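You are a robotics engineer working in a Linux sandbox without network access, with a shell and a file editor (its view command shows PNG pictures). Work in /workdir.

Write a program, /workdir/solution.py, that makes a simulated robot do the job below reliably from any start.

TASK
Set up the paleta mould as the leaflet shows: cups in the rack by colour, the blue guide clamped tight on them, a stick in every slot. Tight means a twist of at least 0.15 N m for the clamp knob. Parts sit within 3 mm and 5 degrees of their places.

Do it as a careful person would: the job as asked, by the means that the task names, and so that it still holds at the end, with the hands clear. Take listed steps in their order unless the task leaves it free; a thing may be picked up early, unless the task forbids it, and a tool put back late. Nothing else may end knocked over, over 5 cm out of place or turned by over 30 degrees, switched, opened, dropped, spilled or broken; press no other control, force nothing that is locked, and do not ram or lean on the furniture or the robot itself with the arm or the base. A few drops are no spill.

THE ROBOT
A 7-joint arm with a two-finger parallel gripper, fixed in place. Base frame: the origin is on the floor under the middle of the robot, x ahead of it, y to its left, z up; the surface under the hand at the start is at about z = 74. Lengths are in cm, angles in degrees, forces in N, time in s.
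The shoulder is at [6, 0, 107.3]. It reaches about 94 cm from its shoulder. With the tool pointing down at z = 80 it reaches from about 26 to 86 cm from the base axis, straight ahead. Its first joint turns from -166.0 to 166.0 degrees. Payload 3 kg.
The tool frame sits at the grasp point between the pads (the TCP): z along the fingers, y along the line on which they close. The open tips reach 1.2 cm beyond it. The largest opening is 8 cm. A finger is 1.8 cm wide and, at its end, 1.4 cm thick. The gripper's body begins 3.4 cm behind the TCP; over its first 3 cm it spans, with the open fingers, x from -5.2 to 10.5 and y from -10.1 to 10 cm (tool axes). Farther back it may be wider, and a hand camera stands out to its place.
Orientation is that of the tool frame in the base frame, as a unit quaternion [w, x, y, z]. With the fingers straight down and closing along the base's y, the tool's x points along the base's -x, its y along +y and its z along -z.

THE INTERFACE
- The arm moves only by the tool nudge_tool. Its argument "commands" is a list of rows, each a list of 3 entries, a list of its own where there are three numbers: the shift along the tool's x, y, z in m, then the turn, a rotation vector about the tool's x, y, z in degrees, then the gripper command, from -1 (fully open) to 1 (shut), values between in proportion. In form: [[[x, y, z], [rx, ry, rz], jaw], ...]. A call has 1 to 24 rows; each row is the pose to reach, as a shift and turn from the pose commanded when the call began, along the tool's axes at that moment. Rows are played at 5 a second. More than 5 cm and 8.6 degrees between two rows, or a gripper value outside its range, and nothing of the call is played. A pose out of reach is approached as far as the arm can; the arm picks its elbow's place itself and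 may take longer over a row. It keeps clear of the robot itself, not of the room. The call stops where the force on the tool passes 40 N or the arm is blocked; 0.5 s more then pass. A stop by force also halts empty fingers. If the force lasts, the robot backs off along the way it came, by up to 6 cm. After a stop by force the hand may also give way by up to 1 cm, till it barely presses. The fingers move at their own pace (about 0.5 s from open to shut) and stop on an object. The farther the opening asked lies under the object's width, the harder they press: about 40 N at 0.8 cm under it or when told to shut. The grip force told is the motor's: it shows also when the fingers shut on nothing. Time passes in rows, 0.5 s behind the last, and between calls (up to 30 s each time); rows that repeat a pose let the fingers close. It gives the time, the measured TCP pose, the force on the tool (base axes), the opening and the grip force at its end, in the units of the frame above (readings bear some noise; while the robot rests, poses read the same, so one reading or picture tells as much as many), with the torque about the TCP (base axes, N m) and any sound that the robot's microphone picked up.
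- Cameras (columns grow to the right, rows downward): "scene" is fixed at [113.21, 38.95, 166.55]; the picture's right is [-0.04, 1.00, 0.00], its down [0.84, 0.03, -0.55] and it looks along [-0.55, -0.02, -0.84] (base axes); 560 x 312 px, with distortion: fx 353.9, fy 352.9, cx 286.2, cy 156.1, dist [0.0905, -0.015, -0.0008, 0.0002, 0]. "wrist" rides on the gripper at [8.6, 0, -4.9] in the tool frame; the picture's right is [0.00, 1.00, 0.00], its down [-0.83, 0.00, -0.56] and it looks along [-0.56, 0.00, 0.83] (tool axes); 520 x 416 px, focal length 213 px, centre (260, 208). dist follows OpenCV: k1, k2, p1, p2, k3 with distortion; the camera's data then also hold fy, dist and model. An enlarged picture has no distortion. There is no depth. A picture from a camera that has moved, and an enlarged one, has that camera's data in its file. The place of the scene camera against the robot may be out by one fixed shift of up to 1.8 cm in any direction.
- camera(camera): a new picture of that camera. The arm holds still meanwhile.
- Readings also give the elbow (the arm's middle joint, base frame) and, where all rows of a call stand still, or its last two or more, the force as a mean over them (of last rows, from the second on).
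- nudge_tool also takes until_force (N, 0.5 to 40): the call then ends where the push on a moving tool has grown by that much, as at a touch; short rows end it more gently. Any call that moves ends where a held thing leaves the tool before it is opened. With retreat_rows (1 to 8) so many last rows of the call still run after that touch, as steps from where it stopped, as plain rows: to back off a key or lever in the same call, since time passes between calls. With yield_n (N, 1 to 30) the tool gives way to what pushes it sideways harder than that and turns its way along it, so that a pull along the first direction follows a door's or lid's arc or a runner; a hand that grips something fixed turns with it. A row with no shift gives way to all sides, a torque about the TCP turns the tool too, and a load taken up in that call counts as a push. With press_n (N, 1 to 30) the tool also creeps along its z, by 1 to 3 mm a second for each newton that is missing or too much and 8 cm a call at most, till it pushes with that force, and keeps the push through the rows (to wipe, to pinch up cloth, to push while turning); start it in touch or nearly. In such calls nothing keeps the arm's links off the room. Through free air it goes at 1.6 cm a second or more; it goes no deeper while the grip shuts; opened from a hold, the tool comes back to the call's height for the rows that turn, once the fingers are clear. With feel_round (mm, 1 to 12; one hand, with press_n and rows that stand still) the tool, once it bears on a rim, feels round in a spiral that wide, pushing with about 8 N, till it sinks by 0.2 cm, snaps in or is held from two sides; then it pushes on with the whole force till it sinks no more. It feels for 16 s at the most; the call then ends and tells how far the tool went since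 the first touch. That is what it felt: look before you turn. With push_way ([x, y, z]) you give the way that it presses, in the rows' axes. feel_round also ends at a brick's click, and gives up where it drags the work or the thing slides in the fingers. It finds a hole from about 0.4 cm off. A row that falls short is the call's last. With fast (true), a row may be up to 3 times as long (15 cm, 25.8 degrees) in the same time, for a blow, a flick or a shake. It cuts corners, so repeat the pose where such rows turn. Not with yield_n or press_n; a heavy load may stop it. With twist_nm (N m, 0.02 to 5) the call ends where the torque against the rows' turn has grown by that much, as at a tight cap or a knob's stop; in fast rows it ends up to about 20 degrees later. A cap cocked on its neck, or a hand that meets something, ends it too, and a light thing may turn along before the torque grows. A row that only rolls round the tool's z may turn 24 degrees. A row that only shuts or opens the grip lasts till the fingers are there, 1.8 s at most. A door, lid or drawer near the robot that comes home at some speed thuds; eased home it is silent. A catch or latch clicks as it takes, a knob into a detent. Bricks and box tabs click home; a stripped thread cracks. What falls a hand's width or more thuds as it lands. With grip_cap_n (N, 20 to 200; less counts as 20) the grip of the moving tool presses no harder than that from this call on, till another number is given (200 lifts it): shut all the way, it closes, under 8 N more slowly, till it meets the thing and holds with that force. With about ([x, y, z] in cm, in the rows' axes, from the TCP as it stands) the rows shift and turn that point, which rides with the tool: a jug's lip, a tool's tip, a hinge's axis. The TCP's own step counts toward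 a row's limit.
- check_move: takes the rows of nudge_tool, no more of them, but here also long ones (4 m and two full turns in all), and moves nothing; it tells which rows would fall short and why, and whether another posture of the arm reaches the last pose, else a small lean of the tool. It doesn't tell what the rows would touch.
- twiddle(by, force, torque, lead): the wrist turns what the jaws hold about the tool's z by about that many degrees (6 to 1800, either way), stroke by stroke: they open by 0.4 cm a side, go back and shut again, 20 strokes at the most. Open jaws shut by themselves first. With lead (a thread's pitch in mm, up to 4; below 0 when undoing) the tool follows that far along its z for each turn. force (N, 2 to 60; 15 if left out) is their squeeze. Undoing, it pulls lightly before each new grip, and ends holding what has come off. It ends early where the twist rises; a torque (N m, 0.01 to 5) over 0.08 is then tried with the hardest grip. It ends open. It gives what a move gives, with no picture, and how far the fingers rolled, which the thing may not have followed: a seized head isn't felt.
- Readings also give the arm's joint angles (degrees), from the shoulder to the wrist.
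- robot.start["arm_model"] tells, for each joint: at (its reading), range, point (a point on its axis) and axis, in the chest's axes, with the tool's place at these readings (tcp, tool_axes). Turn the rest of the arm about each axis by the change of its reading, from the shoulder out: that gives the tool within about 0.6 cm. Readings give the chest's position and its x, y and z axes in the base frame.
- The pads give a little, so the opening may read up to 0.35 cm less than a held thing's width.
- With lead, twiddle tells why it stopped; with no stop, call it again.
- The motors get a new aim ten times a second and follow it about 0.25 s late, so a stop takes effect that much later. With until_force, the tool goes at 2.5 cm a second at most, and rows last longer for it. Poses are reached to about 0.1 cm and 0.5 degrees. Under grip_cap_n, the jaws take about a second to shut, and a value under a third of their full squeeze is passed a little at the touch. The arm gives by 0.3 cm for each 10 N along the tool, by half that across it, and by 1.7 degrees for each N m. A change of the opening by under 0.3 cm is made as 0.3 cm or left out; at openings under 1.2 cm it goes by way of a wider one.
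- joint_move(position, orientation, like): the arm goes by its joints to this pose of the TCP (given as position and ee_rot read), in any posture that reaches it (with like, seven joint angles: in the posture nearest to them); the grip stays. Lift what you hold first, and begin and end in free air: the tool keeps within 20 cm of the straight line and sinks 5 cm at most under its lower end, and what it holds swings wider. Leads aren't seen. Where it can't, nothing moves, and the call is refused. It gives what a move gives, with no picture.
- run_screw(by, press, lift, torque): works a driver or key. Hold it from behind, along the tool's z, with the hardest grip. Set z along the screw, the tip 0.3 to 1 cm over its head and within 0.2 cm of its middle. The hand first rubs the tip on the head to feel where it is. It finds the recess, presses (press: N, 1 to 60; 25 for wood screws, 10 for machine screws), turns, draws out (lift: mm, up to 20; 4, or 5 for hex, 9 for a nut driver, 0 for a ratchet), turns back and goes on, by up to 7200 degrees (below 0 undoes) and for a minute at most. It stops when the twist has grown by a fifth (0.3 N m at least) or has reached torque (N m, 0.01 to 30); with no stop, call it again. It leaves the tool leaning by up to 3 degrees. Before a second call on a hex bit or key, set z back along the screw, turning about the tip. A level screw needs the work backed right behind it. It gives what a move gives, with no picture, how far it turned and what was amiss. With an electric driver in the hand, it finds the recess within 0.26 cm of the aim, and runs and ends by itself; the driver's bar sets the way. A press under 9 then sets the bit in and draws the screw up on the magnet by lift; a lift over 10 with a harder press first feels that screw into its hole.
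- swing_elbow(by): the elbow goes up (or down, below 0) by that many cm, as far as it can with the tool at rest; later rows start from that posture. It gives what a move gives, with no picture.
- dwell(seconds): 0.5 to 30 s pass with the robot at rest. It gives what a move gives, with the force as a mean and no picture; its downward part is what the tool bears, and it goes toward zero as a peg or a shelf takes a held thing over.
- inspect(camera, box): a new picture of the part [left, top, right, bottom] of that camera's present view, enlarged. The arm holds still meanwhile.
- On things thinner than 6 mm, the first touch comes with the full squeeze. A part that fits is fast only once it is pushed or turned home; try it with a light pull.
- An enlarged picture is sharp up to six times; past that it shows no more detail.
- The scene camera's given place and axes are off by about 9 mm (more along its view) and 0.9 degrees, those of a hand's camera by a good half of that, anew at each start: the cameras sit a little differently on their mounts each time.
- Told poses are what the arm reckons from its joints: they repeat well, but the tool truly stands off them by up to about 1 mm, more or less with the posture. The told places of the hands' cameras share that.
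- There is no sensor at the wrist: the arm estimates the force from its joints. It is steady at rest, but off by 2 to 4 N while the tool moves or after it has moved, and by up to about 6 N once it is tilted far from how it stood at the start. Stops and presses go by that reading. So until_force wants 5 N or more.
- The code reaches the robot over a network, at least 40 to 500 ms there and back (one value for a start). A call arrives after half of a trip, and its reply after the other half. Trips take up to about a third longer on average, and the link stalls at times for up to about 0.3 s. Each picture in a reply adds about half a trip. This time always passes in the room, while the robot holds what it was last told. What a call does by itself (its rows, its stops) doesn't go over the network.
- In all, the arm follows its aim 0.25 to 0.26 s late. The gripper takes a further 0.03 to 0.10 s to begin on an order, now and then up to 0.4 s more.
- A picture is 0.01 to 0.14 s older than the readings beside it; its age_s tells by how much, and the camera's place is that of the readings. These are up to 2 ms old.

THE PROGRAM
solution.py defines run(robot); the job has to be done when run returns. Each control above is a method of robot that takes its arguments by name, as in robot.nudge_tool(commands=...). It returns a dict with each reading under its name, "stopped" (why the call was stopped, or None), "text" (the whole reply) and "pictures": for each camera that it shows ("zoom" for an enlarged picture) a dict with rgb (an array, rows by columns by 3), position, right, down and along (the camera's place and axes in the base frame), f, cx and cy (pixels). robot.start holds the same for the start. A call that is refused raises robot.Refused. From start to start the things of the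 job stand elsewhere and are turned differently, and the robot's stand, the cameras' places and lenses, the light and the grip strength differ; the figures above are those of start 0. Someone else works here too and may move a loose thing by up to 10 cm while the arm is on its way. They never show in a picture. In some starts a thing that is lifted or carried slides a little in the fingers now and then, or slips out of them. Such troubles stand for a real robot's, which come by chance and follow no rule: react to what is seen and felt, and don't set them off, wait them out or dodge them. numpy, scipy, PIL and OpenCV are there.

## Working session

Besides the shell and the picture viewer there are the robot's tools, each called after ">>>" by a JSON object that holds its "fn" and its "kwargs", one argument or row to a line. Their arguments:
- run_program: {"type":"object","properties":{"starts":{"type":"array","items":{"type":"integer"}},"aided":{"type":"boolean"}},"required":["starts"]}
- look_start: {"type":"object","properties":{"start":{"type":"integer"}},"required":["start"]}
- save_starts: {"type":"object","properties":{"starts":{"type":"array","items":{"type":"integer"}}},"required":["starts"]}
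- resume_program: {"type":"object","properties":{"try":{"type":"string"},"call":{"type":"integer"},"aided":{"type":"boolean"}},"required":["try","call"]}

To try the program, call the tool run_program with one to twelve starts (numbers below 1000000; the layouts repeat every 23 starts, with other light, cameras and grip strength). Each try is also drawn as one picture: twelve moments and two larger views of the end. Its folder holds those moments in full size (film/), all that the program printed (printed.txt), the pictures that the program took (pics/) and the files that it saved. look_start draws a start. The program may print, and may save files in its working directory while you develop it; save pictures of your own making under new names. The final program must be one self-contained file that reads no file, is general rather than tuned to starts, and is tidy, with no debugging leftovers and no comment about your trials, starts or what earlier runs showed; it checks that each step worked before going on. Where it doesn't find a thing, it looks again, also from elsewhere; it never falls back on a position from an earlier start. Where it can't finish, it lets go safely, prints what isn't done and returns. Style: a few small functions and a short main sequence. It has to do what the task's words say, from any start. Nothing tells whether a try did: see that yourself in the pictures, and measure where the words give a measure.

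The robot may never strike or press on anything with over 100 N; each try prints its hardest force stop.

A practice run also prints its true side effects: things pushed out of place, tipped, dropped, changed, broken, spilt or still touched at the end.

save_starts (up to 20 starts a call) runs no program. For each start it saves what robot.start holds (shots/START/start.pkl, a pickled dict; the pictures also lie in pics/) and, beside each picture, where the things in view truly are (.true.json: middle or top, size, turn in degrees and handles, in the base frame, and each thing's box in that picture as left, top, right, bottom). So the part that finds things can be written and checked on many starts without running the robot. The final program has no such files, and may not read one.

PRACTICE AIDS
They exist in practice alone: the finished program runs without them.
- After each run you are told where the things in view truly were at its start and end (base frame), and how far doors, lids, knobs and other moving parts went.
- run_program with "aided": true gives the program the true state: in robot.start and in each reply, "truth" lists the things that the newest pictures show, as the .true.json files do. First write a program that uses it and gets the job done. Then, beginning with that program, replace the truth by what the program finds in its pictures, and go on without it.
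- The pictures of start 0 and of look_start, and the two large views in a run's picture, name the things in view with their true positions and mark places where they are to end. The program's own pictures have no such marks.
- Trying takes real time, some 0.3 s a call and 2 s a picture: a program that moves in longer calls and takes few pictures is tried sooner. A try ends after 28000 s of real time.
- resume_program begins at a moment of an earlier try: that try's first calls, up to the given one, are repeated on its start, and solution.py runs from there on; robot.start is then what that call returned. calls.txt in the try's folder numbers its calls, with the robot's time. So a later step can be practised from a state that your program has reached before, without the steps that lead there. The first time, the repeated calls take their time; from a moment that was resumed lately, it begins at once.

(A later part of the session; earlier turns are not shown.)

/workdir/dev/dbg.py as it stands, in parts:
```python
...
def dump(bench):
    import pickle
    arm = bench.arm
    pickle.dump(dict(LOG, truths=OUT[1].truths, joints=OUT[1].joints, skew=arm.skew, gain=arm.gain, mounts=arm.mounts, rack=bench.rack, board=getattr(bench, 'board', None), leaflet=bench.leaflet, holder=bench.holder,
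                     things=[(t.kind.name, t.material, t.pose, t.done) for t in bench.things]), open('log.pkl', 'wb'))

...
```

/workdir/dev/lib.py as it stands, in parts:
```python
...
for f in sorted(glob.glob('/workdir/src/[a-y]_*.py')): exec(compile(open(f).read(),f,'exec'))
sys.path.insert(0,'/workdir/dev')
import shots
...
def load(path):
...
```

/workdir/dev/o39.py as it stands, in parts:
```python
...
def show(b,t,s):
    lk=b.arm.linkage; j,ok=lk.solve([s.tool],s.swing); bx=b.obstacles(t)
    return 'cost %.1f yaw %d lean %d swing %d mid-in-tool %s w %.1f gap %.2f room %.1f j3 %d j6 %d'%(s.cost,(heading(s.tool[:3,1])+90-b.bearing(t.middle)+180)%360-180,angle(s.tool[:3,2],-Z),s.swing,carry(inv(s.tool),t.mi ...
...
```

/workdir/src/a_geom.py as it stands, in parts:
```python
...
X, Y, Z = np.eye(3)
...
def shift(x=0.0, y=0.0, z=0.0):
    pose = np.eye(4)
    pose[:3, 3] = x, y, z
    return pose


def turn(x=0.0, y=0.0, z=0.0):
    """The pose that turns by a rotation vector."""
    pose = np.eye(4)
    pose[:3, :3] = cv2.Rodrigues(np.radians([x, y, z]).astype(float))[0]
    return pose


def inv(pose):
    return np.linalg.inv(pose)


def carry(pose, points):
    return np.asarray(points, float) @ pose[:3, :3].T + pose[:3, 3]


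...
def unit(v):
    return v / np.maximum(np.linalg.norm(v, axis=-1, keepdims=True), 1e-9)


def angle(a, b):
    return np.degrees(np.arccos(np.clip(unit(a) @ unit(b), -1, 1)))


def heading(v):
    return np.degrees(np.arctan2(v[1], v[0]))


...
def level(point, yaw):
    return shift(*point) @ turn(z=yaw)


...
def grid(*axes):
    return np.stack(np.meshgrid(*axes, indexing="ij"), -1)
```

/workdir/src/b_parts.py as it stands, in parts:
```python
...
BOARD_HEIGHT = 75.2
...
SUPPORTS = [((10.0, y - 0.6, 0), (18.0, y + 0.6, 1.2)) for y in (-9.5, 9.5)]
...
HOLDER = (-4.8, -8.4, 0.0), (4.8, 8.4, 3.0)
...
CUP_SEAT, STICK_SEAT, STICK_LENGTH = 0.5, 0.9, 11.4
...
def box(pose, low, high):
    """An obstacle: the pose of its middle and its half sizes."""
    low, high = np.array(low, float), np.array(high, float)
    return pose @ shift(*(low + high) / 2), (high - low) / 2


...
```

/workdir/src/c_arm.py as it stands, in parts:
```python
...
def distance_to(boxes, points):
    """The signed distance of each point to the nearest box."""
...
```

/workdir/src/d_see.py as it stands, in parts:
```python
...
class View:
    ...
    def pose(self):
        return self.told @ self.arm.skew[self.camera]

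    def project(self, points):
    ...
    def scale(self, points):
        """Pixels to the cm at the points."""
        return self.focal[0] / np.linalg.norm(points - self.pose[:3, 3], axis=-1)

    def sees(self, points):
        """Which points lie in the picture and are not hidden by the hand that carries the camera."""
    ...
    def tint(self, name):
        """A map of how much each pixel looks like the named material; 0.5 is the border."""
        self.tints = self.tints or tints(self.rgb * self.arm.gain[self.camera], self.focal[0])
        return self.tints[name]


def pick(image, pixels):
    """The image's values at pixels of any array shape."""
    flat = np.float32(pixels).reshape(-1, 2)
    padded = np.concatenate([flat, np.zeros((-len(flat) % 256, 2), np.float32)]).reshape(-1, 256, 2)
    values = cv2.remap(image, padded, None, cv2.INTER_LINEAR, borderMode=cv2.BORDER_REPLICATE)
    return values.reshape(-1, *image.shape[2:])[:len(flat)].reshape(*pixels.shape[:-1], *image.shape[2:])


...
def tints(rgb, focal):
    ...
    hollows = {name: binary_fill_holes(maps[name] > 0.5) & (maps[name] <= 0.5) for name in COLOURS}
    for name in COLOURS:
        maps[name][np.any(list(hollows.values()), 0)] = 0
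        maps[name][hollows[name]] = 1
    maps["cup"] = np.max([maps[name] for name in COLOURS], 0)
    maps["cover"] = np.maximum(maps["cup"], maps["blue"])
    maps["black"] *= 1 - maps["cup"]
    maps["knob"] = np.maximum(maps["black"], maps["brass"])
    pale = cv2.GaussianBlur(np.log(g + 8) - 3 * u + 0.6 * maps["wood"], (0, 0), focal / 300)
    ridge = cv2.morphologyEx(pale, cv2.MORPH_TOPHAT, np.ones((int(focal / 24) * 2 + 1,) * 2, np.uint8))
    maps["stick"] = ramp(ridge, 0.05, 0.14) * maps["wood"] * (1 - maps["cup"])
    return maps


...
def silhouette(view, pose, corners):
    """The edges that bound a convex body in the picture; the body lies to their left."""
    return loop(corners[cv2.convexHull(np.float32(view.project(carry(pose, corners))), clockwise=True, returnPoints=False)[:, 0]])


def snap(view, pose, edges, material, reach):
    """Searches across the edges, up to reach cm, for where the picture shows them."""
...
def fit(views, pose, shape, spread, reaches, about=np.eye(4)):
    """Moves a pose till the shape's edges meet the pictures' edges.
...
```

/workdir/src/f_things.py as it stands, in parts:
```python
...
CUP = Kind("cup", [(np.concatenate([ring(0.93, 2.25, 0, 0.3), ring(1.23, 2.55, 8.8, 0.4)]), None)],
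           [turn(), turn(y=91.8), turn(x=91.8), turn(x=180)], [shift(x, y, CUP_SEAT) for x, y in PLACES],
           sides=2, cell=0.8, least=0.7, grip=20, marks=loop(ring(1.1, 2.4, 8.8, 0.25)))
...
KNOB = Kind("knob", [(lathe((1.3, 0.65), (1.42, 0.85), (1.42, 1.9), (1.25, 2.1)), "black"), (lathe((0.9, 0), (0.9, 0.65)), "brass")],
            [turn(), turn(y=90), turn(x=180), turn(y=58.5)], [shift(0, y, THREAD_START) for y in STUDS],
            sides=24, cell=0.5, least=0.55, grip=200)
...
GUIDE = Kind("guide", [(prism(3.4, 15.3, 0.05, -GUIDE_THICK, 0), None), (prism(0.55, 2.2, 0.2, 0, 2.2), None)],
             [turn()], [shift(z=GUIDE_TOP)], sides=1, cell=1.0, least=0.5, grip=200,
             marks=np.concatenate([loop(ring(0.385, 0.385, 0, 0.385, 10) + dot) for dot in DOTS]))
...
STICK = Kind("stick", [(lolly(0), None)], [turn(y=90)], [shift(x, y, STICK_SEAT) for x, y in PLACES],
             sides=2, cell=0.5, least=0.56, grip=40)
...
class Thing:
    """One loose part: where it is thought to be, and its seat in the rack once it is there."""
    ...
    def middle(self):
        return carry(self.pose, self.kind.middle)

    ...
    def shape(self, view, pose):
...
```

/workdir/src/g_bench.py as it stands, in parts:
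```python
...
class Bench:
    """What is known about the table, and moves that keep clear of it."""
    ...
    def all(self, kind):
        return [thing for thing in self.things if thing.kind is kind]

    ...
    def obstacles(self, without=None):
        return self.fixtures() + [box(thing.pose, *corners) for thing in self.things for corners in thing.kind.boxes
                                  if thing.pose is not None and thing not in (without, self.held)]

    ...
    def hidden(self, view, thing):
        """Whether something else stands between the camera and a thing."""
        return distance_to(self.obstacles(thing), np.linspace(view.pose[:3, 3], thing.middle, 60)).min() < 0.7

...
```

View /workdir/v/a.png

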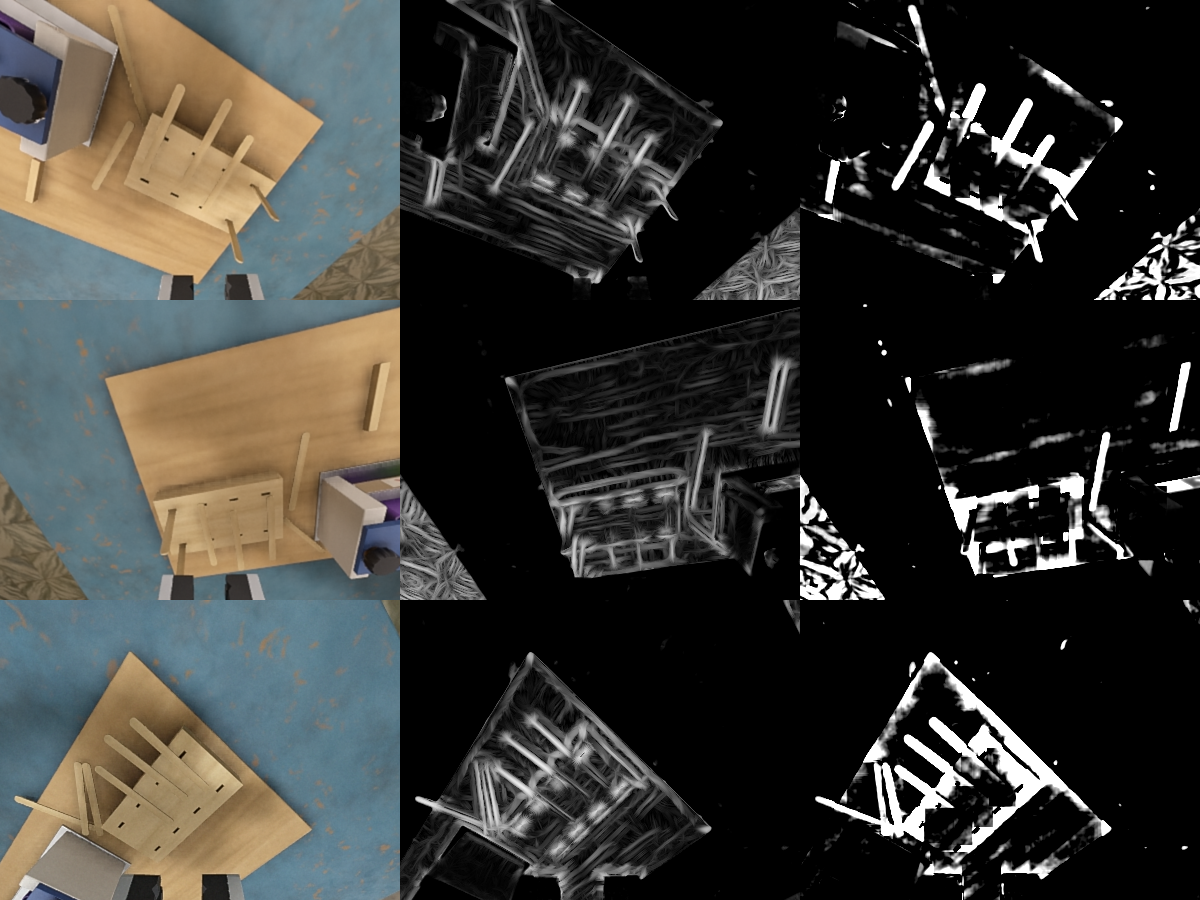

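```bash
cd /workdir && cat > dev/st.py <<'EOF'
class Strips:
    """For each of 16 directions in a view, a map of how much each pixel looks like the middle of a wooden strip."""

    def __init__(self, view, middle):
        self.view, self.zoom = view, min(8 / view.scale(middle), 1.0)
        pale, wood = (cv2.resize(view.tint(name), None, fx=self.zoom, fy=self.zoom, interpolation=cv2.INTER_AREA) for name in ("pale", "wood"))
        offsets, maps = grid(*[np.arange(-14.0, 15)] * 2)[..., ::-1], []
        for way in np.arange(16) * np.pi / 16:
            run, across = offsets @ (np.cos(way), np.sin(way)), offsets @ (-np.sin(way), np.cos(way))
            kernel = across * np.exp(-across ** 2 / 1.3 - run ** 2 / 50)
            edge, best = cv2.filter2D(pale, -1, np.float32(2 * kernel / np.abs(kernel).sum())), 0
            for half in (1.2, 2.5, 4.0):
                left, right = (side * cv2.warpAffine(edge, np.array([[1, 0, -side * half * np.sin(way)], [0, 1, side * half * np.cos(way)]]),
                                                     edge.shape[::-1]) for side in (1, -1))
                best = np.maximum(best, np.maximum(np.minimum(left, right), 0.5 * np.minimum(-left, -right)))
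            maps.append(wood * best ** 2 / (best ** 2 + C0 ** 2))
        self.maps = np.float32(maps)

    def peaks(self, middle, half):
        """For the clearest strips near the middle: the ray from the camera, and the normal of the plane that holds the strip."""
        view, best = self.view, self.maps.max(0)
        rows, columns = np.nonzero((best == cv2.dilate(best, np.ones((5, 5)))) & (best > 0.2))
        lobes = self.maps[:, rows, columns].T ** 4 @ np.exp(2j * np.pi * np.arange(16) / 16)
        rays = np.column_stack([((np.column_stack([columns, rows]) + 0.5) / self.zoom - 0.5 - view.centre) / view.focal, np.ones(len(rows))])
        normals = np.cross(rays, np.column_stack([np.sqrt(lobes).real, np.sqrt(lobes).imag, np.zeros(len(rows))]))
        rays, normals = unit(rays @ view.pose[:3, :3].T), unit(normals @ view.pose[:3, :3].T)
        near = np.linalg.norm(np.cross(middle - view.pose[:3, 3], rays), axis=1) < half
        order = np.flatnonzero(near)[np.argsort(-best[rows, columns][near])[:200]]
        return rays[order], normals[order]

    def at(self, points):
        """How well the view shows a strip at each point of rows of points, running along its row."""
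        pixels = (self.view.project(points) + 0.5) * self.zoom - 0.5
        run = pixels[:, -1] - pixels[:, 0]
        ways = np.round(np.arctan2(run[:, 1], run[:, 0]) * 16 / np.pi).astype(int) % 16
        pixels = np.clip(pixels, 0, np.array(self.maps.shape[:0:-1]) - 1) + ways[:, None, None] * (0, self.maps.shape[1])
        return pick(np.concatenate(self.maps), pixels) * self.view.sees(points)


def line_scores(strips, ends):
    """How well the views show a stick between each pair of ends, and none beyond them."""
    shares = np.r_[-0.22, -0.12, np.linspace(0.04, 0.96, 10), 1.12, 1.22][:, None]
    shown = np.sort([one.at(ends[:, :1] + shares * (ends[:, 1:] - ends[:, :1])) for one in strips], 0)[-3:].mean(0)
    return shown[:, 2:-2].mean(1) - 0.3 * shown[:, [0, 1, -2, -1]].mean(1)


def stick_ends(middles, ways):
    return middles[:, None] + unit(ways)[:, None] * np.array([[-0.5], [0.5]]) * STICK_LENGTH


def search_lines(views, others, middle, half):
    """The ends of the likeliest sticks within half of the middle and clear of the other boxes, with their scores."""
    strips, lines = [Strips(view, middle) for view in views if view.camera == "wrist"], []
    for (a, (rays, normals)), (b, (_, planes)) in itertools.permutations([(one.view.pose[:3, 3], one.peaks(middle, half)) for one in strips], 2):
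        points = a + rays[:, None] * (planes @ (b - a) / (rays @ planes.T + 1e-9))[..., None]
        ways = np.cross(normals[:, None], planes)
        lines.append(stick_ends(points.reshape(-1, 3), ways.reshape(-1, 3))[
            ((np.abs(points - (*middle[:2], BOARD_HEIGHT + 6)) < (half, half, 8)).all(-1) & (np.linalg.norm(ways, axis=-1) > 0.3)).ravel()])
    lines, found, random = np.concatenate(lines), [], np.random.default_rng(0)
    lines = lines[lines[..., 2].min(1) > BOARD_HEIGHT - 3]
    lines = lines[np.argsort(-line_scores(strips[:], lines))[:1500]]
    while len(lines) and len(found) < 12:
        best = lines[0]
        for spread in (1.0, 0.7, 0.5, 0.35, 0.25, 0.15):
            tries = best + spread * (random.normal(size=(300, 2, 3)) / 2 + random.normal(size=(300, 1, 1)) * unit(best[1] - best[0]) * 1.5)
            tries = np.concatenate([[best], stick_ends(tries.mean(1), tries[:, 1] - tries[:, 0])])
            scores = line_scores(strips, tries)
            best = tries[scores.argmax()]
        if np.median(distance_to(others, np.linspace(*best, 9))) > 0.3:
            found.append((scores.max(), best))
        lines = lines[1:][np.linalg.norm(np.cross(lines[1:].mean(1) - best[0], unit(best[1] - best[0])), axis=1) > 0.8]
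    return sorted(found, key=lambda one: -one[0])
C0 = 0.035
EOF
python3 - <<'EOF'
import sys; sys.path.insert(0,'/workdir/dev'); from ed import *
s=open('/workdir/src/d_see.py').read()
s=s.replace('''    pale = cv2.GaussianBlur(np.log(g + 8) - 3 * u + 0.6 * maps["wood"], (0, 0), focal / 300)
''','''    maps["pale"] = np.log(g + 8) - 3 * u + 0.6 * maps["wood"]
    pale = cv2.GaussianBlur(maps["pale"], (0, 0), focal / 300)
''')
open('/workdir/src/d_see.py','w').write(s)
EOF
cat > dev/o51.py <<'EOF'
exec(open('/workdir/dev/lib.py').read()); exec(open('/workdir/dev/st.py').read())
import time
def cases():
    for run in ('036_start21','037_start18'):
        L=load(f'/workdir/runs/{run}/log.pkl')
        for k,c in enumerate(L['cases']):
            lying=[t for t in c['all'] if t['tilt']>10]
            others=[box(L['board'],*s) for s in SUPPORTS]+[box(p,*STICK.boxes[0]) for p in c['standing']]
            if c['truth']['tilt']>10: yield run,k,L,c,lying,others
if __name__=='__main__':
  for run,k,L,c,lying,others in cases():
    t=time.time(); F=search_lines(L['local'][5*k:5*k+5],others,c['spot'],20)
    d=lambda e,t: np.linalg.norm(e.mean(0)-t['centre'])
    mine=[(i,round(float(s),2),round(float(d(e,c['truth'])),1)) for i,(s,e) in enumerate(F) if d(e,c['truth'])<3][:1]
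    false=[(round(float(s),2),carry(inv(L['rack']),e.mean(0)).round(1)) for s,e in F if min(d(e,t) for t in lying)>3][:2]
    print(run[:3],k,len(lying),mine,false,'%.1fs'%(time.time()-t))
EOF
python3 dev/o51.py
```

```text
036 0 1 [(0, 0.9, 0.3)] [(0.76, array([ 3.1, 19.1,  2.5])), (0.76, array([-2.3, 27.7,  1.8]))] 5.8s
036 1 2 [] [(0.74, array([ 5.1, 20.3,  3.8])), (0.74, array([15.7,  9.7, -0.3]))] 5.7s
036 2 3 [(0, 0.95, 0.2)] [(0.79, array([-1.5, 32.7,  3. ])), (0.75, array([-2.1, 26.4,  1.2]))] 6.0s
036 3 4 [(9, 0.65, 0.9)] [(0.75, array([-4.5, 26.8, -0.6])), (0.72, array([-1.7, 32.3,  3.4]))] 5.2s
036 4 5 [] [(0.77, array([ 3.7, 20.5,  5.4])), (0.76, array([ 3.4, -3. , -0.3]))] 5.4s
036 5 6 [] [(0.74, array([-1.6, 37.2,  3.8])), (0.7, array([ 5.1, 37.1,  5.6]))] 5.1s
036 6 7 [(1, 0.93, 0.1)] [(0.82, array([ 3.5, -7.2,  6.1])), (0.79, array([ 3.3, -8.3,  6.6]))] 5.5s
037 0 1 [(0, 0.99, 0.1)] [(0.75, array([15.3,  9.4, -0.1])), (0.66, array([-4.3, -5.9,  9.5]))] 5.1s
037 1 2 [(2, 0.74, 0.5)] [(0.77, array([14.6,  9.3, -0.3])), (0.74, array([15. ,  9.8, -0.2]))] 5.4s
037 2 3 [(0, 0.92, 0.2)] [(0.82, array([15.7,  9.8,  0.5])), (0.81, array([15.7,  9.8,  0.6]))] 5.2s
037 3 4 [(7, 0.69, 0.4)] [(0.77, array([15. , 10.2,  1.9])), (0.77, array([14.9, 10.3,  1.9]))] 4.9s
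037 4 5 [(0, 0.95, 0.3)] [(0.7, array([-1.5, 32.8,  1.3])), (0.68, array([-3.9, 28.8,  6.7]))] 5.2s
037 5 6 [(3, 0.78, 0.5)] [(0.74, array([-0.2, 36.8,  5.7])), (0.74, array([-0.8, 37.6,  3.2]))] 4.4s
037 6 7 [(1, 0.94, 1.5)] [(0.84, array([-6.6, 21.5,  4.2])), (0.78, array([-7.1, 20.4,  3.6]))] 5.2s
037 7 8 [] [(0.82, array([-3.5, 21.8,  3.2]))] 4.3s
```

```bash
cd /workdir && python3 - <<'EOF'
s=open('/workdir/dev/st.py').read()
a=s.index('    def at(self, points):')
s=s[:a]+'''    def at(self, points):
        """How well the view shows a strip at each point of rows of points, running along its row."""
        pixels = (self.view.project(points) + 0.5) * self.zoom - 0.5
        run = pixels[:, -1] - pixels[:, 0]
        ways = np.round(np.arctan2(run[:, 1], run[:, 0]) * 16 / np.pi).astype(int) % 16
        pixels = np.clip(pixels, 0, np.array(self.maps.shape[:0:-1]) - 1) + ways[:, None, None] * (0, self.maps.shape[1])
        return pick(np.concatenate(self.maps), pixels)


def in_sight(view, walls, points):
    """Which points the view shows, and not behind one of the boxes."""
    seen = view.sees(points)
    for pose, half in walls:
        eye, local = carry(inv(pose), view.pose[:3, 3]), carry(inv(pose), points)
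        low, high = (-half - eye) / (local - eye), (half - eye) / (local - eye)
        seen &= np.minimum(low, high).max(-1) > np.minimum(np.maximum(low, high).min(-1), 0.97)
    return seen


def line_scores(strips, walls, ends):
    """How well the views show a stick between each pair of ends, and none beyond them."""
    points = ends[:, :1] + np.r_[-0.22, -0.12, np.linspace(0.04, 0.96, 10), 1.12, 1.22][:, None] * (ends[:, 1:] - ends[:, :1])
    seen = [in_sight(one.view, walls, points) for one in strips]
    shown = sum(one.at(points) * mask for one, mask in zip(strips, seen)) / np.maximum(sum(seen), 2.5)
    return shown[:, 2:-2].mean(1) - 0.3 * shown[:, [0, 1, -2, -1]].mean(1)


def stick_ends(middles, ways):
    return middles[:, None] + unit(ways)[:, None] * np.array([[-0.5], [0.5]]) * STICK_LENGTH


def may_rest(boxes, ends, slack):
    """Whether a stick between each pair of ends would pass through none of the boxes, and bear on them with both halves."""
    gaps = distance_to(boxes, np.linspace(ends[:, 0], ends[:, 1], 9))
    return (gaps.min(0) > -slack) & (np.maximum(gaps[:5].min(0), gaps[4:].min(0)) < 0.6 + slack)


def search_lines(views, boxes, walls, others, middle, half):
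    """The ends of the likeliest sticks within half of the middle and clear of the other boxes, with their scores."""
    strips, lines = [Strips(view, middle) for view in views if view.camera == "wrist"], []
    for (a, (rays, normals)), (b, (_, planes)) in itertools.permutations([(one.view.pose[:3, 3], one.peaks(middle, half)) for one in strips], 2):
        points = a + rays[:, None] * (planes @ (b - a) / (rays @ planes.T + 1e-9))[..., None]
        ways = np.cross(normals[:, None], planes)
        lines.append(stick_ends(points.reshape(-1, 3), ways.reshape(-1, 3))[
            ((np.abs(points - (*middle[:2], BOARD_HEIGHT + 6)) < (half, half, 8)).all(-1) & (np.linalg.norm(ways, axis=-1) > 0.3)).ravel()])
    lines, found, random = np.concatenate(lines), [], np.random.default_rng(0)
    lines = lines[may_rest(boxes[:2] + walls, lines, 99) & (lines[..., 2].min(1) > BOARD_HEIGHT - 2.5)]
    lines = lines[np.argsort(-line_scores(strips, walls, lines))[:4000]]
    lines = lines[may_rest(boxes, lines, 1.0) & (distance_to(others, np.linspace(lines[:, 0], lines[:, 1], 9)).mean(0) > 1)]
    while len(lines) and len(found) < 16:
        best = lines[0]
        for spread in (1.0, 0.7, 0.5, 0.35, 0.25, 0.15):
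            tries = best + spread * (random.normal(size=(200, 2, 3)) / 2 + random.normal(size=(200, 1, 1)) * unit(best[1] - best[0]) * 1.5)
            tries = np.concatenate([[best], stick_ends(tries.mean(1), tries[:, 1] - tries[:, 0])])
            scores = line_scores(strips, walls, tries) - 0.3 * ~may_rest(boxes, tries, 0.15)
            best = tries[scores.argmax()]
        found.append((scores.max(), best))
        lines = lines[1:][np.linalg.norm(np.cross(lines[1:] - best[0], unit(best[1] - best[0])), axis=-1).max(1) > 1.2]
    return sorted(found, key=lambda one: -one[0])
C0 = 0.035
'''
open('/workdir/dev/st.py','w').write(s)
EOF
cat > dev/o51.py <<'EOF'
exec(open('/workdir/dev/lib.py').read()); exec(open('/workdir/dev/st.py').read())
import time
def mkbench(L,standing):
    b=Bench.__new__(Bench); b.board,b.rack,b.leaflet,b.holder=L['board'],L['rack'],L['leaflet'],L['holder']; b.held=None
    kinds={k.name:k for k in (CUP,KNOB,GUIDE,STICK)}
    b.things=[Thing(kinds[k],m,p) for k,m,p,d in L['things'] if k!='stick']+[Thing(STICK,'stick',p) for p in standing]
    return b
def cases():
    for run in ('036_start21','037_start18'):
        L=load(f'/workdir/runs/{run}/log.pkl')
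        for k,c in enumerate(L['cases']):
            lying=[t for t in c['all'] if t['tilt']>10]
            others=[box(L['board'],*s) for s in SUPPORTS]+[box(p,*STICK.boxes[0]) for p in c['standing']]
            b=mkbench(L,c['standing']); walls=[box(b.holder,*HOLDER),box(b.rack,(-4.5,-15.3,0),(4.5,15.3,10))]
            if c['truth']['tilt']>10: yield run,k,L,c,lying,others,b,walls
if __name__=='__main__':
  if len(sys.argv)>1: C0=float(sys.argv[1])
  for run,k,L,c,lying,others,b,walls in cases():
    t=time.time(); F=search_lines(L['local'][5*k:5*k+5],b.obstacles(),walls,others,c['spot'],20)
    d=lambda e,t: np.linalg.norm(e.mean(0)-t['centre'])
    mine=[(i,round(float(s),2),round(float(d(e,c['truth'])),1)) for i,(s,e) in enumerate(F) if d(e,c['truth'])<3][:1]
    false=[(round(float(s),2),carry(inv(L['rack']),e.mean(0)).round(1)) for s,e in F if min(d(e,t) for t in lying)>3][:2]
    print(run[:3],k,len(lying),mine,str(false).replace('array',''),'%.1fs'%(time.time()-t))
EOF
python3 dev/o51.py
```

```text
036 0 1 [(0, 0.92, 0.1)] [(0.66, ([15.7, 10.1,  1. ])), (0.66, ([-2.3, 27. ,  1.9]))] 9.1s
036 1 2 [] [(0.46, ([6.1, 6.3, 3.9])), (0.39, ([5.9, 9.4, 6.1]))] 8.8s
036 2 3 [(3, 0.83, 0.2)] [(0.68, ([14.4, 10.1,  1. ])), (0.68, ([14.5, 10.1,  1. ]))] 10.3s
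036 3 4 [] [] 8.8s
036 4 5 [] [(0.59, ([-2.2, 31.4,  1.3]))] 8.7s
036 5 6 [(13, 0.54, 0.6)] [(0.66, ([13.6, 10.7,  0.5]))] 7.7s
036 6 7 [(1, 0.86, 0.1)] [(0.59, ([ 14.4, -10.3,   0. ]))] 8.3s
037 0 1 [(0, 0.93, 0.2)] [(0.68, ([13.8,  9.5,  1.2])), (0.68, ([13.8,  9.6,  1.1]))] 7.8s
037 1 2 [(1, 0.63, 0.5)] [(0.63, ([-0.5, 15.8,  0.4])), (0.63, ([-0.7, 15.8,  0.2]))] 7.4s
037 2 3 [(0, 0.84, 0.2)] [(0.71, ([14.5,  9.6,  1.2])), (0.7, ([14.5,  9.5,  1.2]))] 8.8s
037 3 4 [(1, 0.6, 0.7)] [(0.58, ([15.6, 10.1,  0.7])), (0.57, ([13.8, 10.1,  0.7]))] 7.6s
037 4 5 [(0, 0.87, 0.3)] [(0.68, ([13.9,  9.6,  1.2])), (0.58, ([-1.5, 31.5,  1.5]))] 8.5s
037 5 6 [(12, 0.7, 0.6)] [] 7.3s
037 6 7 [(5, 0.86, 0.4)] [] 9.1s
037 7 8 [(14, 0.69, 0.4)] [] 7.5s
```

```bash
cd /workdir && python3 - <<'EOF'
s=open('/workdir/dev/st.py').read()
a=s.index('def may_rest(')
s=s[:a]+'''def may_rest(boxes, others, ends, slack):
    """Whether a stick between each pair of ends would be none of the others, pass through no box, and bear on some with both halves."""
    points = np.linspace(ends[:, 0], ends[:, 1], 9)
    gaps = distance_to(boxes, points)
    borne = np.maximum(gaps[:5].min(0), gaps[4:].min(0)) < 0.6 + slack
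    return borne & (gaps.min(0) > -slack) & ((distance_to(others, points) < 0.5).sum(0) < 4)


def crossings(strips, middle, half):
    """The ends of sticks near the middle that would explain a strip in one view and a strip in another."""
    for (a, (rays, normals)), (b, (_, planes)) in itertools.permutations([(one.view.pose[:3, 3], one.peaks(middle, half)) for one in strips], 2):
        points = a + rays[:, None] * (planes @ (b - a) / (rays @ planes.T + 1e-9))[..., None]
        ways = np.cross(normals[:, None], planes)
        near = (np.abs(points - (*middle[:2], BOARD_HEIGHT + 6)) < (half, half, 8)).all(-1) & (np.linalg.norm(ways, axis=-1) > 0.3)
        yield stick_ends(points[near], ways[near])


def stick_shape(view, pose):
    return [(silhouette(view, pose, STICK.corners), "any")]


def search_stick(views, boxes, walls, others, middle, half):
    """Scores and poses for the ways a stick could lie or lean within half of the middle."""
    strips, fits, random = [Strips(view, middle) for view in views if view.camera == "wrist"], [], np.random.default_rng(0)
    boxes = [one for one in boxes if distance_to([one], middle) < 1.5 * half + 6]
    lines = np.concatenate(list(crossings(strips, middle, half)))
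    lines = lines[lines[..., 2].min(1) > BOARD_HEIGHT - 2.5]
    lines = lines[np.argsort(-line_scores(strips, walls, lines))[:6000]]
    lines = lines[may_rest(boxes, others, lines, 0.8)]
    while len(lines) and len(fits) < 12:
        best = lines[0]
        for spread in (0.8, 0.6, 0.45, 0.3, 0.2):
            tries = best + spread * (random.normal(size=(200, 2, 3)) / 2 + random.normal(size=(200, 1, 1)) * unit(best[1] - best[0]) * 2)
            tries = np.concatenate([[best], stick_ends(tries.mean(1), tries[:, 1] - tries[:, 0])])
            scores = line_scores(strips, walls, tries) - 0.3 * ~may_rest(boxes, others, tries, 0.1)
            best = tries[scores.argmax()]
        for start, end in (lines[0].copy(), best):
            lines = lines[np.linalg.norm(np.cross(lines - start, unit(end - start)), axis=-1).max(1) > 1.2]
        axis = level(best[0], heading(best[1] - best[0])) @ turn(y=angle(best[1] - best[0], Z))
        pose, share = max((fit(views, axis @ turn(z=roll), stick_shape, (0.3, 0.3, 1, 2, 2, 20), (1.0, 0.6, 0.4, 0.25, 0.15, 0.1), shift(*STICK.middle))
                           for roll in (0, 90)), key=lambda found: found[1])
        tips = fit(views, pose, Thing(STICK, "any").details, [0.01] * 6, [0.1])[1]
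        fits.append((scores.max(), share, tips, pose))
    return fits
C0 = 0.035
'''
open('/workdir/dev/st.py','w').write(s)
s=open('/workdir/dev/o51.py').read()
a=s.index("if __name__")
s=s[:a]+'''if __name__=='__main__':
  mode=sys.argv[1]; known=[]; store={}
  P=pickle.load(open('/workdir/dev/stickposes.pkl','rb')) if mode!='make' else {}
  for run,k,L,c,lying,others,b,walls in cases():
    if mode=='make': P=store
    d=lambda p,t: np.linalg.norm(carry(p,STICK.middle)-t['centre'])
    old=[p for (r,j),p in P.items() if r==run and j<k and min(d(p,t) for t in lying)<1 and d(p,c['truth'])>0.7]
    others+=[box(p,*STICK.boxes[0]) for p in old]; boxes=b.obstacles()+others[-len(old):]
    t=time.time()
    V,m,h=(L['local'][5*k:5*k+5],c['spot'],20) if mode=='local' else (L['located'][4*k:4*k+4],np.array(c['truth']['centre']),7)
    F=search_stick(V,boxes,walls,others,m,h); F=[(i,*f) for i,f in enumerate(F)]
    F.sort(key=lambda f:-sum(f[1:4]))
    r=lambda f: '#%d %.2f %.2f %.2f'%f[:4]
    mine=[f for f in F if d(f[4],c['truth'])<1.5][:1]
    if mine: store[run,k]=mine[0][4]
    false=[r(f)+' '+str(carry(inv(L['rack'])@f[4],STICK.middle).round(0)) for f in F if min(d(f[4],t) for t in lying)>1.5][:1]
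    print(run[:3],k,[r(f)+' d=%.2f tilt %.0f roll %.0f'%(d(f[4],c['truth']),angle(f[4][:3,2],Z),90-angle(f[4][:3,1],Z)) for f in mine],false,'%.0fs'%(time.time()-t))
  if mode=='make': pickle.dump(store,open('/workdir/dev/stickposes.pkl','wb'))
'''
open('/workdir/dev/o51.py','w').write(s)
EOF
python3 dev/o51.py make; python3 dev/o51.py local
```

```text
036 0 ['#2 0.94 0.76 0.68 d=0.15 tilt 89 roll -13'] ['#1 0.82 0.41 0.16 [ 5. 19. -2.]'] 2s
036 1 ['#6 0.65 0.56 0.59 d=0.09 tilt 90 roll -12'] ['#2 0.79 0.49 0.36 [-0. 15.  0.]'] 2s
036 2 ['#10 0.92 0.76 0.74 d=0.16 tilt 90 roll 90'] ['#9 0.43 0.62 0.52 [-4. -1. 10.]'] 2s
036 3 ['#1 0.77 0.74 0.41 d=0.15 tilt 90 roll -12'] ['#6 0.58 0.43 0.39 [-2. 32.  1.]'] 2s
036 4 ['#1 0.82 0.44 0.42 d=0.14 tilt 90 roll -32'] ['#0 0.79 0.39 0.15 [-4. 18. -1.]'] 2s
036 5 ['#0 0.80 0.59 0.44 d=0.14 tilt 90 roll -12'] ['#11 0.59 0.28 0.17 [-4. 28.  3.]'] 2s
036 6 ['#0 0.94 0.63 0.43 d=0.06 tilt 90 roll 70'] ['#8 0.37 0.49 0.35 [ 4. -7.  9.]'] 2s
037 0 ['#2 0.99 0.82 0.83 d=0.09 tilt 90 roll -9'] ['#5 0.53 0.43 0.28 [-4. -5. 10.]'] 2s
037 1 ['#2 0.68 0.58 0.34 d=0.19 tilt 90 roll 48'] ['#1 0.75 0.57 0.25 [-2. 28.  2.]'] 2s
037 2 ['#6 0.95 0.59 0.22 d=0.41 tilt 103 roll 63'] ['#10 0.43 0.31 0.16 [ 1.  2. 13.]'] 2s
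037 3 ['#0 0.75 0.66 0.43 d=0.19 tilt 90 roll -13'] ['#1 0.62 0.47 0.30 [-2. 33.  2.]'] 2s
037 4 ['#10 0.92 0.64 0.64 d=0.08 tilt 90 roll 12'] ['#1 0.68 0.37 0.19 [-7. 17. -2.]'] 2s
037 5 ['#0 0.85 0.75 0.63 d=0.18 tilt 90 roll -12'] ['#6 0.54 0.28 0.24 [-3. 28.  4.]'] 2s
037 6 ['#1 0.94 0.81 0.66 d=0.13 tilt 90 roll -23'] ['#3 0.56 0.40 0.26 [-5. 21.  2.]'] 3s
037 7 ['#0 0.81 0.72 0.49 d=0.16 tilt 90 roll -13'] ['#8 0.59 0.49 0.13 [ 3. 40.  1.]'] 2s
036 0 ['#1 0.91 0.68 0.63 d=0.20 tilt 91 roll -19'] ['#3 0.65 0.56 0.39 [-2. 27.  2.]'] 8s
036 1 ['#9 0.54 0.52 0.63 d=0.17 tilt 92 roll 3'] ['#8 0.43 0.62 0.39 [6. 4. 6.]'] 7s
036 2 ['#0 0.84 0.89 0.86 d=0.15 tilt 89 roll 89'] ['#4 0.63 0.50 0.45 [-2. 32.  3.]'] 8s
036 3 ['#6 0.59 0.59 0.48 d=0.09 tilt 90 roll 8'] ['#10 0.49 0.65 0.37 [ 7. 31.  2.]'] 7s
036 4 [] ['#7 0.61 0.53 0.53 [-2. 32.  2.]'] 7s
036 5 ['#3 0.54 0.49 0.54 d=0.21 tilt 92 roll 2'] ['#5 0.53 0.63 0.49 [12. 11.  1.]'] 7s
036 6 ['#1 0.85 0.80 0.69 d=0.09 tilt 90 roll 82'] ['#10 0.54 0.60 0.38 [ 4. -7.  9.]'] 8s
037 0 ['#1 0.92 0.95 1.00 d=0.11 tilt 90 roll -4'] ['#2 0.61 0.60 0.38 [-4. -6.  9.]'] 7s
037 1 ['#0 0.63 0.45 0.59 d=0.25 tilt 91 roll -7'] ['#8 0.55 0.64 0.47 [ 8. 32.  2.]'] 7s
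037 2 ['#0 0.83 0.69 0.63 d=0.21 tilt 77 roll 71'] ['#10 0.56 0.64 0.58 [12. 10.  1.]'] 8s
037 3 ['#6 0.60 0.59 0.46 d=0.23 tilt 88 roll -14'] ['#3 0.56 0.63 0.38 [ 8. 32.  2.]'] 7s
037 4 ['#4 0.86 0.78 0.74 d=0.16 tilt 89 roll 16'] ['#10 0.57 0.54 0.35 [-1. 32.  2.]'] 8s
037 5 ['#0 0.70 0.64 0.21 d=1.10 tilt 91 roll 14'] ['#4 0.60 0.35 0.54 [ 6. 26.  3.]'] 7s
037 6 ['#8 0.86 0.78 0.78 d=0.17 tilt 90 roll -26'] ['#4 0.69 0.53 0.36 [-5. 22. -1.]'] 9s
037 7 ['#2 0.69 0.65 0.53 d=0.26 tilt 92 roll 15'] ['#5 0.63 0.45 0.41 [-6. 23.  1.]'] 7s
```

```bash
cd /workdir && python3 - <<'EOF'
s=open('/workdir/dev/st.py').read()
a=s.index('        pose, share = max((fit(views, axis')
s=s[:a]+'''        pose, share = max((fit(views, axis @ turn(z=roll), stick_shape, (0.3, 0.3, 1, 2, 2, 0), (1.0, 0.6, 0.4, 0.25, 0.15, 0.1), shift(*STICK.middle))
                           for roll in (0, 90)), key=lambda found: found[1])
        fits.append((scores.max(), share, *outlined(views, walls, pose), pose))
    return fits


def outlined(views, walls, pose):
    """How cleanly the views show a stick's fainter long side, and its fainter end."""
    sides, tips = [], []
    for view in views:
        edges = silhouette(view, pose, STICK.corners)
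        long = np.linalg.norm(edges[:, 1] - edges[:, 0], axis=1) > 1
        for found, groups in ((sides, edges[long][:, None]), (tips, [edges[~long & (sign * (edges[:, 0, 2] - STICK.middle[2]) > 0)] for sign in (-1, 1)])):
            shares = []
            for group in groups:
                match = snap(view, pose, group, "any", 0.35)
                if match and in_sight(view, walls, carry(pose, match[0])).mean() > 0.7:
                    points = carry(pose, match[0])
                    miss = ((match[1] - view.project(points)) * match[2]).sum(1) / view.scale(points)
                    shares.append(np.mean(np.abs(miss - np.clip(np.median(miss), -0.12, 0.12)) < (0.05 if found is sides else 0.1)))
            found += [min(shares)] if shares else []
    return np.sum(sides) / max(len(sides), 2), np.sum(tips) / max(len(tips), 2)
C0 = 0.035
'''
open('/workdir/dev/st.py','w').write(s)
s=open('/workdir/dev/o51.py').read()
s=s.replace('f[4]','f[5]').replace('f[1:4]','f[1:5]').replace("'#%d %.2f %.2f %.2f'%f[:4]","'%.2f %.2f %.2f %.2f'%f[1:5]").replace(" tilt %.0f roll"," %.0f")
s=s.replace("' d=%.2f %.0f %.0f'%(d(f[5],c['truth']),angle(f[5][:3,2],Z),","' d=%.2f %.0f'%(d(f[5],c['truth']),")
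open('/workdir/dev/o51.py','w').write(s)
EOF
python3 dev/o51.py zoom > /tmp/a & python3 dev/o51.py local > /tmp/b; wait; paste /tmp/a /tmp/b | tr -d "'[]" | sed 's/\t03. . /  |  /'
```

```text
036 0 0.94 0.67 1.00 1.00 d=0.16 0 0.82 0.38 0.65 0.44  5. 19. -2. 2s  |  0.91 0.66 0.92 0.93 d=0.16 -0 0.50 0.34 0.53 0.73  5. -2.  3. 9s
036 1 0.68 0.53 0.90 0.84 d=0.13 -0 0.51 0.21 0.54 0.67 -2. 27.  1. 3s  |  0.54 0.52 0.39 0.57 d=0.17 -0 0.43 0.43 0.45 0.50 6. 4. 6. 8s
036 2 0.92 0.75 0.72 0.62 d=0.16 90 0.43 0.35 0.53 0.44 -4. -1. 10. 2s  |  0.84 0.90 0.62 0.65 d=0.15 89 0.62 0.42 0.38 0.41 -2. 27.  2. 9s
036 3 0.77 0.63 0.82 0.66 d=0.17 0 0.58 0.43 0.38 0.56 -2. 32.  1. 3s  |  0.59 0.59 0.57 0.62 d=0.09 0 0.50 0.33 0.56 0.67  7. 32.  1. 8s
036 4 0.82 0.38 0.89 0.94 d=0.10 0 0.50 0.35 0.67 0.67  3. 19.  0. 2s  |   0.53 0.51 0.41 0.47 -5. 28.  3. 8s
036 5 0.79 0.56 0.92 0.84 d=0.17 0 0.59 0.29 0.44 0.50 -4. 28.  3. 3s  |  0.54 0.49 0.30 0.55 d=0.21 -0 0.62 0.59 0.61 0.38 13. 11.  0. 7s
036 6 0.95 0.59 0.32 0.66 d=0.13 90 0.37 0.40 0.20 0.54  4. -7.  9. 2s  |  0.85 0.67 0.60 0.70 d=0.09 89 0.54 0.49 0.23 0.53  4. -7.  9. 8s
037 0 0.99 0.77 0.92 1.00 d=0.10 0 0.53 0.38 0.26 0.50 -4. -5. 10. 2s  |  0.92 0.96 0.87 1.00 d=0.10 -0 0.59 0.64 0.44 0.38  1. 28.  9. 7s
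037 1 0.68 0.40 0.30 0.64 d=0.11 -0 0.83 0.38 0.31 0.50 -0. 16. -0. 3s  |  0.63 0.45 0.17 0.40 d=0.23 0 0.58 0.48 0.71 0.50  8. 32.  2. 7s
037 2 0.95 0.85 0.60 0.59 d=0.03 77 0.41 0.29 0.25 0.50 -1.  4. 11. 2s  |  0.83 0.77 0.30 0.68 d=0.05 77 0.56 0.65 0.62 0.88 12. 10.  1. 8s
037 3 0.75 0.56 0.92 0.75 d=0.22 0 0.57 0.39 0.08 0.75 -1. 33.  1. 3s  |  0.60 0.59 0.46 0.65 d=0.25 0 0.56 0.55 0.49 0.44 15. 10.  1. 7s
037 4 0.93 0.55 0.97 1.00 d=0.08 -0 0.68 0.36 0.49 0.62 -7. 17. -2. 2s  |  0.86 0.78 0.72 0.90 d=0.15 0 0.57 0.52 0.60 0.62 -2. 32.  2. 8s
037 5 0.85 0.65 0.89 0.84 d=0.18 -0 0.49 0.26 0.21 0.58 -3. 28.  4. 3s  |  0.70 0.61 0.59 0.47 d=1.14 -0 0.47 0.40 0.75 0.45 -2. 29.  4. 7s
037 6 0.94 0.73 0.69 0.97 d=0.08 -0 0.52 0.41 0.54 0.41 -4. 21. -2. 3s  |  0.86 0.67 0.57 0.85 d=0.11 0 0.69 0.48 0.42 0.29 -5. 22. -1. 9s
037 7 0.81 0.62 0.93 0.81 d=0.22 -0 0.50 0.45 0.68 0.46  0. 32.  3. 3s  |  0.69 0.64 0.56 0.47 d=0.27 -0 0.63 0.42 0.09 0.33 -6. 23.  1. 7s
```

```bash
cd /workdir && cat > src/f_things_sticks.py <<'EOF'


# ---------------------------------------------------------------- finding a fallen stick

class Strips:
    """For each of 16 directions in a view, a map of how much each pixel looks like the middle of a wooden strip."""

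    def __init__(self, view, middle):
        self.view, self.zoom, maps = view, min(8 / view.scale(middle), 1.0), []
        pale, wood = (cv2.resize(view.tint(name), None, fx=self.zoom, fy=self.zoom, interpolation=cv2.INTER_AREA) for name in ("pale", "wood"))
        offsets = grid(*[np.arange(-14.0, 15)] * 2)[..., ::-1]
        for way in np.arange(16) * np.pi / 16:
            normal = np.array([-np.sin(way), np.cos(way)])
            run, across = offsets @ (normal[1], -normal[0]), offsets @ normal
            kernel = across * np.exp(-across ** 2 / 1.3 - run ** 2 / 50)
            edge, best = cv2.filter2D(pale, -1, np.float32(2 * kernel / np.abs(kernel).sum())), 0
            for half in (1.2, 2.5, 4.0):
                left, right = (side * cv2.warpAffine(edge, np.column_stack([np.eye(2), side * half * normal]), edge.shape[::-1]) for side in (1, -1))
                best = np.maximum(best, np.maximum(np.minimum(left, right), 0.5 * np.minimum(-left, -right)))
            maps.append(wood * best ** 2 / (best ** 2 + 0.035 ** 2))
        self.maps = np.float32(maps)

    def peaks(self, middle, half):
        """The camera's place, and for the clearest strips near the middle the ray to each and the normal of its plane."""
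        view, best, eye = self.view, self.maps.max(0), self.view.pose[:3, 3]
        rows, columns = np.nonzero((best == cv2.dilate(best, np.ones((5, 5)))) & (best > 0.2))
        ways = np.sqrt(self.maps[:, rows, columns].T ** 4 @ np.exp(2j * np.pi * np.arange(16) / 16))
        pixels = (np.column_stack([columns, rows]) + 0.5) / self.zoom - 0.5
        rays = unit(np.column_stack([(pixels - view.centre) / view.focal, np.ones(len(rows))]) @ view.pose[:3, :3].T)
        normals = unit(np.cross(rays, np.column_stack([ways.real, ways.imag]) @ view.pose[:3, :2].T))
        near = np.flatnonzero(np.linalg.norm(np.cross(middle - eye, rays), axis=1) < 1.2 * half)
        near = near[np.argsort(-best[rows, columns][near])[:200]]
        return eye, rays[near], normals[near]

    def at(self, points):
        """How well the view shows a strip at each point of rows of points, running along its row."""
        pixels = (self.view.project(points) + 0.5) * self.zoom - 0.5
        ways = np.round(heading((pixels[:, -1] - pixels[:, 0]).T) * 16 / 180) % 16
        pixels = np.clip(pixels, 0, np.array(self.maps.shape[:0:-1]) - 1) + ways[:, None, None] * (0, self.maps.shape[1])
        return pick(np.concatenate(self.maps), pixels)


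def in_sight(view, walls, points):
    """Which points the view shows, and not behind one of the boxes."""
    seen = view.sees(points)
    for pose, half in walls:
        eye, local = carry(inv(pose), view.pose[:3, 3]), carry(inv(pose), points)
        low, high = (-half - eye) / (local - eye), (half - eye) / (local - eye)
        seen &= np.minimum(low, high).max(-1) > np.minimum(np.maximum(low, high).min(-1), 0.97)
    return seen


def stick_ends(middles, ways):
    return middles[:, None] + unit(ways)[:, None] * np.array([[-0.5], [0.5]]) * STICK_LENGTH


def crossings(strips, middle, half):
    """The ends of sticks near the middle that would explain a strip in one view and a strip in another."""
    for (eye, rays, normals), (other, _, planes) in itertools.permutations([one.peaks(middle, half) for one in strips], 2):
        points = eye + rays[:, None] * (planes @ (other - eye) / (rays @ planes.T + 1e-9))[..., None]
        ways = np.cross(normals[:, None], planes)
        near = (np.abs(points - (*middle[:2], BOARD_HEIGHT + 6)) < (half, half, 8)).all(-1) & (np.linalg.norm(ways, axis=-1) > 0.3)
        ends = stick_ends(points[near], ways[near])
        yield from ends[ends[..., 2].min(1) > BOARD_HEIGHT - 2.5][:3000]


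def line_scores(strips, walls, ends):
    """How well the views show a stick between each pair of ends, and none beyond them."""
    points = ends[:, :1] + np.r_[-0.22, -0.12, np.linspace(0.04, 0.96, 10), 1.12, 1.22][:, None] * (ends[:, 1:] - ends[:, :1])
    seen = [in_sight(one.view, walls, points) for one in strips]
    shown = sum(one.at(points) * mask for one, mask in zip(strips, seen)) / np.maximum(sum(seen), 2.5)
    return shown[:, 2:-2].mean(1) - 0.3 * shown[:, [0, 1, -2, -1]].mean(1)


def may_rest(boxes, others, ends, slack):
    """Whether a stick between each pair of ends would be none of the others, pass through no box, and bear on some with both halves."""
    points = np.linspace(ends[:, 0], ends[:, 1], 9)
    gaps = distance_to(boxes, points)
    borne = np.maximum(gaps[:5].min(0), gaps[4:].min(0)) < 0.6 + slack
    return borne & (gaps.min(0) > -slack) & ((distance_to(others, points) < 0.5).sum(0) < 4)


def outlined(view, walls, pose, groups, slack):
    """For the faintest of these groups of a stick's edges, the share that the view shows in one line; NaN where all are hidden."""
    shares = []
    for points, found, normal, _, _ in filter(None, [snap(view, pose, edges, "any", 0.35) for edges in groups]):
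        points = carry(pose, points)
        if in_sight(view, walls, points).mean() > 0.7:
            miss = ((found - view.project(points)) * normal).sum(1) / view.scale(points)
            shares.append(np.mean(np.abs(miss - np.clip(np.median(miss), -0.12, 0.12)) < slack))
    return min(shares, default=np.nan)


def fit_stick(views, walls, start, end):
    """Fits a stick, flat or on edge, near these ends; gives its pose and how well its edges, long sides and tips show."""
    axis, shares = level(start, heading(end - start)) @ turn(y=angle(end - start, Z)), []
    pose, share = max((fit(views, axis @ turn(z=roll), Thing(STICK, "any").shape, (0.3, 0.3, 1, 2, 2, 0), (1.0, 0.6, 0.4, 0.25, 0.15, 0.1),
                           shift(*STICK.middle)) for roll in (0, 90)), key=lambda found: found[1])
    for view in views:
        edges = silhouette(view, pose, STICK.corners)
        part = np.round(edges[..., 2].sum(1) / STICK_LENGTH)
        shares.append((outlined(view, walls, pose, edges[part == 1][:, None], 0.05),
                       outlined(view, walls, pose, (edges[part == 0], edges[part == 2]), 0.1)))
    return pose, [share, *np.nansum(shares, 0) / np.maximum(np.isfinite(shares).sum(0), 2)]


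def search_stick(views, boxes, walls, others, middle, half):
    """Scores and poses for the ways a stick could lie or lean within half of the middle."""
    views, fits, random = [view for view in views if view.camera == "wrist"], [], np.random.default_rng(0)
    strips, boxes = [Strips(view, middle) for view in views], [one for one in boxes if distance_to([one], middle) < 1.5 * half + 6]
    lines = np.array([stick_ends(middle[None], X[None])[0], *crossings(strips, middle, half)])
    lines = lines[np.argsort(-line_scores(strips, walls, lines))[:6000]]
    lines = lines[may_rest(boxes, others, lines, 0.8)]
    while len(lines) and len(fits) < 12:
        first = best = lines[0]
        for spread in (0.8, 0.6, 0.45, 0.3, 0.2):
            tries = best + spread * (random.normal(0, 0.5, (200, 2, 3)) + random.normal(0, 2, (200, 1, 1)) * unit(best[1] - best[0]))
            tries = np.concatenate([[best], stick_ends(tries.mean(1), tries[:, 1] - tries[:, 0])])
            scores = line_scores(strips, walls, tries) - 0.3 * ~may_rest(boxes, others, tries, 0.1)
            best = tries[scores.argmax()]
        for start, end in (first, best):
            lines = lines[np.linalg.norm(np.cross(lines - start, unit(end - start)), axis=-1).max(1) > 1.2]
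        pose, shares = fit_stick(views, walls, *best)
        fits.append((np.mean([scores.max(), *shares]), pose))
    return fits
EOF
python3 - <<'EOF'
import sys; sys.path.insert(0,'/workdir/dev'); from ed import *
import os; os.chdir('/workdir')
print(open('dev/ed.py').read())
EOF
ls src
```

```text
def sub(f,a,b):
    f='/workdir/src/'+f+'.py'; s=open(f).read(); assert a in s,(f,a); open(f,'w').write(s.replace(a,b,1))
def between(f,a,z,b):
    f='/workdir/src/'+f+'.py'; s=open(f).read(); i=s.index(a); j=s.index(z,i+1) if z else len(s); open(f,'w').write(s[:i]+b+s[j:])

a_geom.py
b_parts.py
c_arm.py
d_see.py
e_survey.py
f_things.py
f_things_sticks.py
g_bench.py
h_find.py
i_plan.py
j_handle.py
k_steps.py
```

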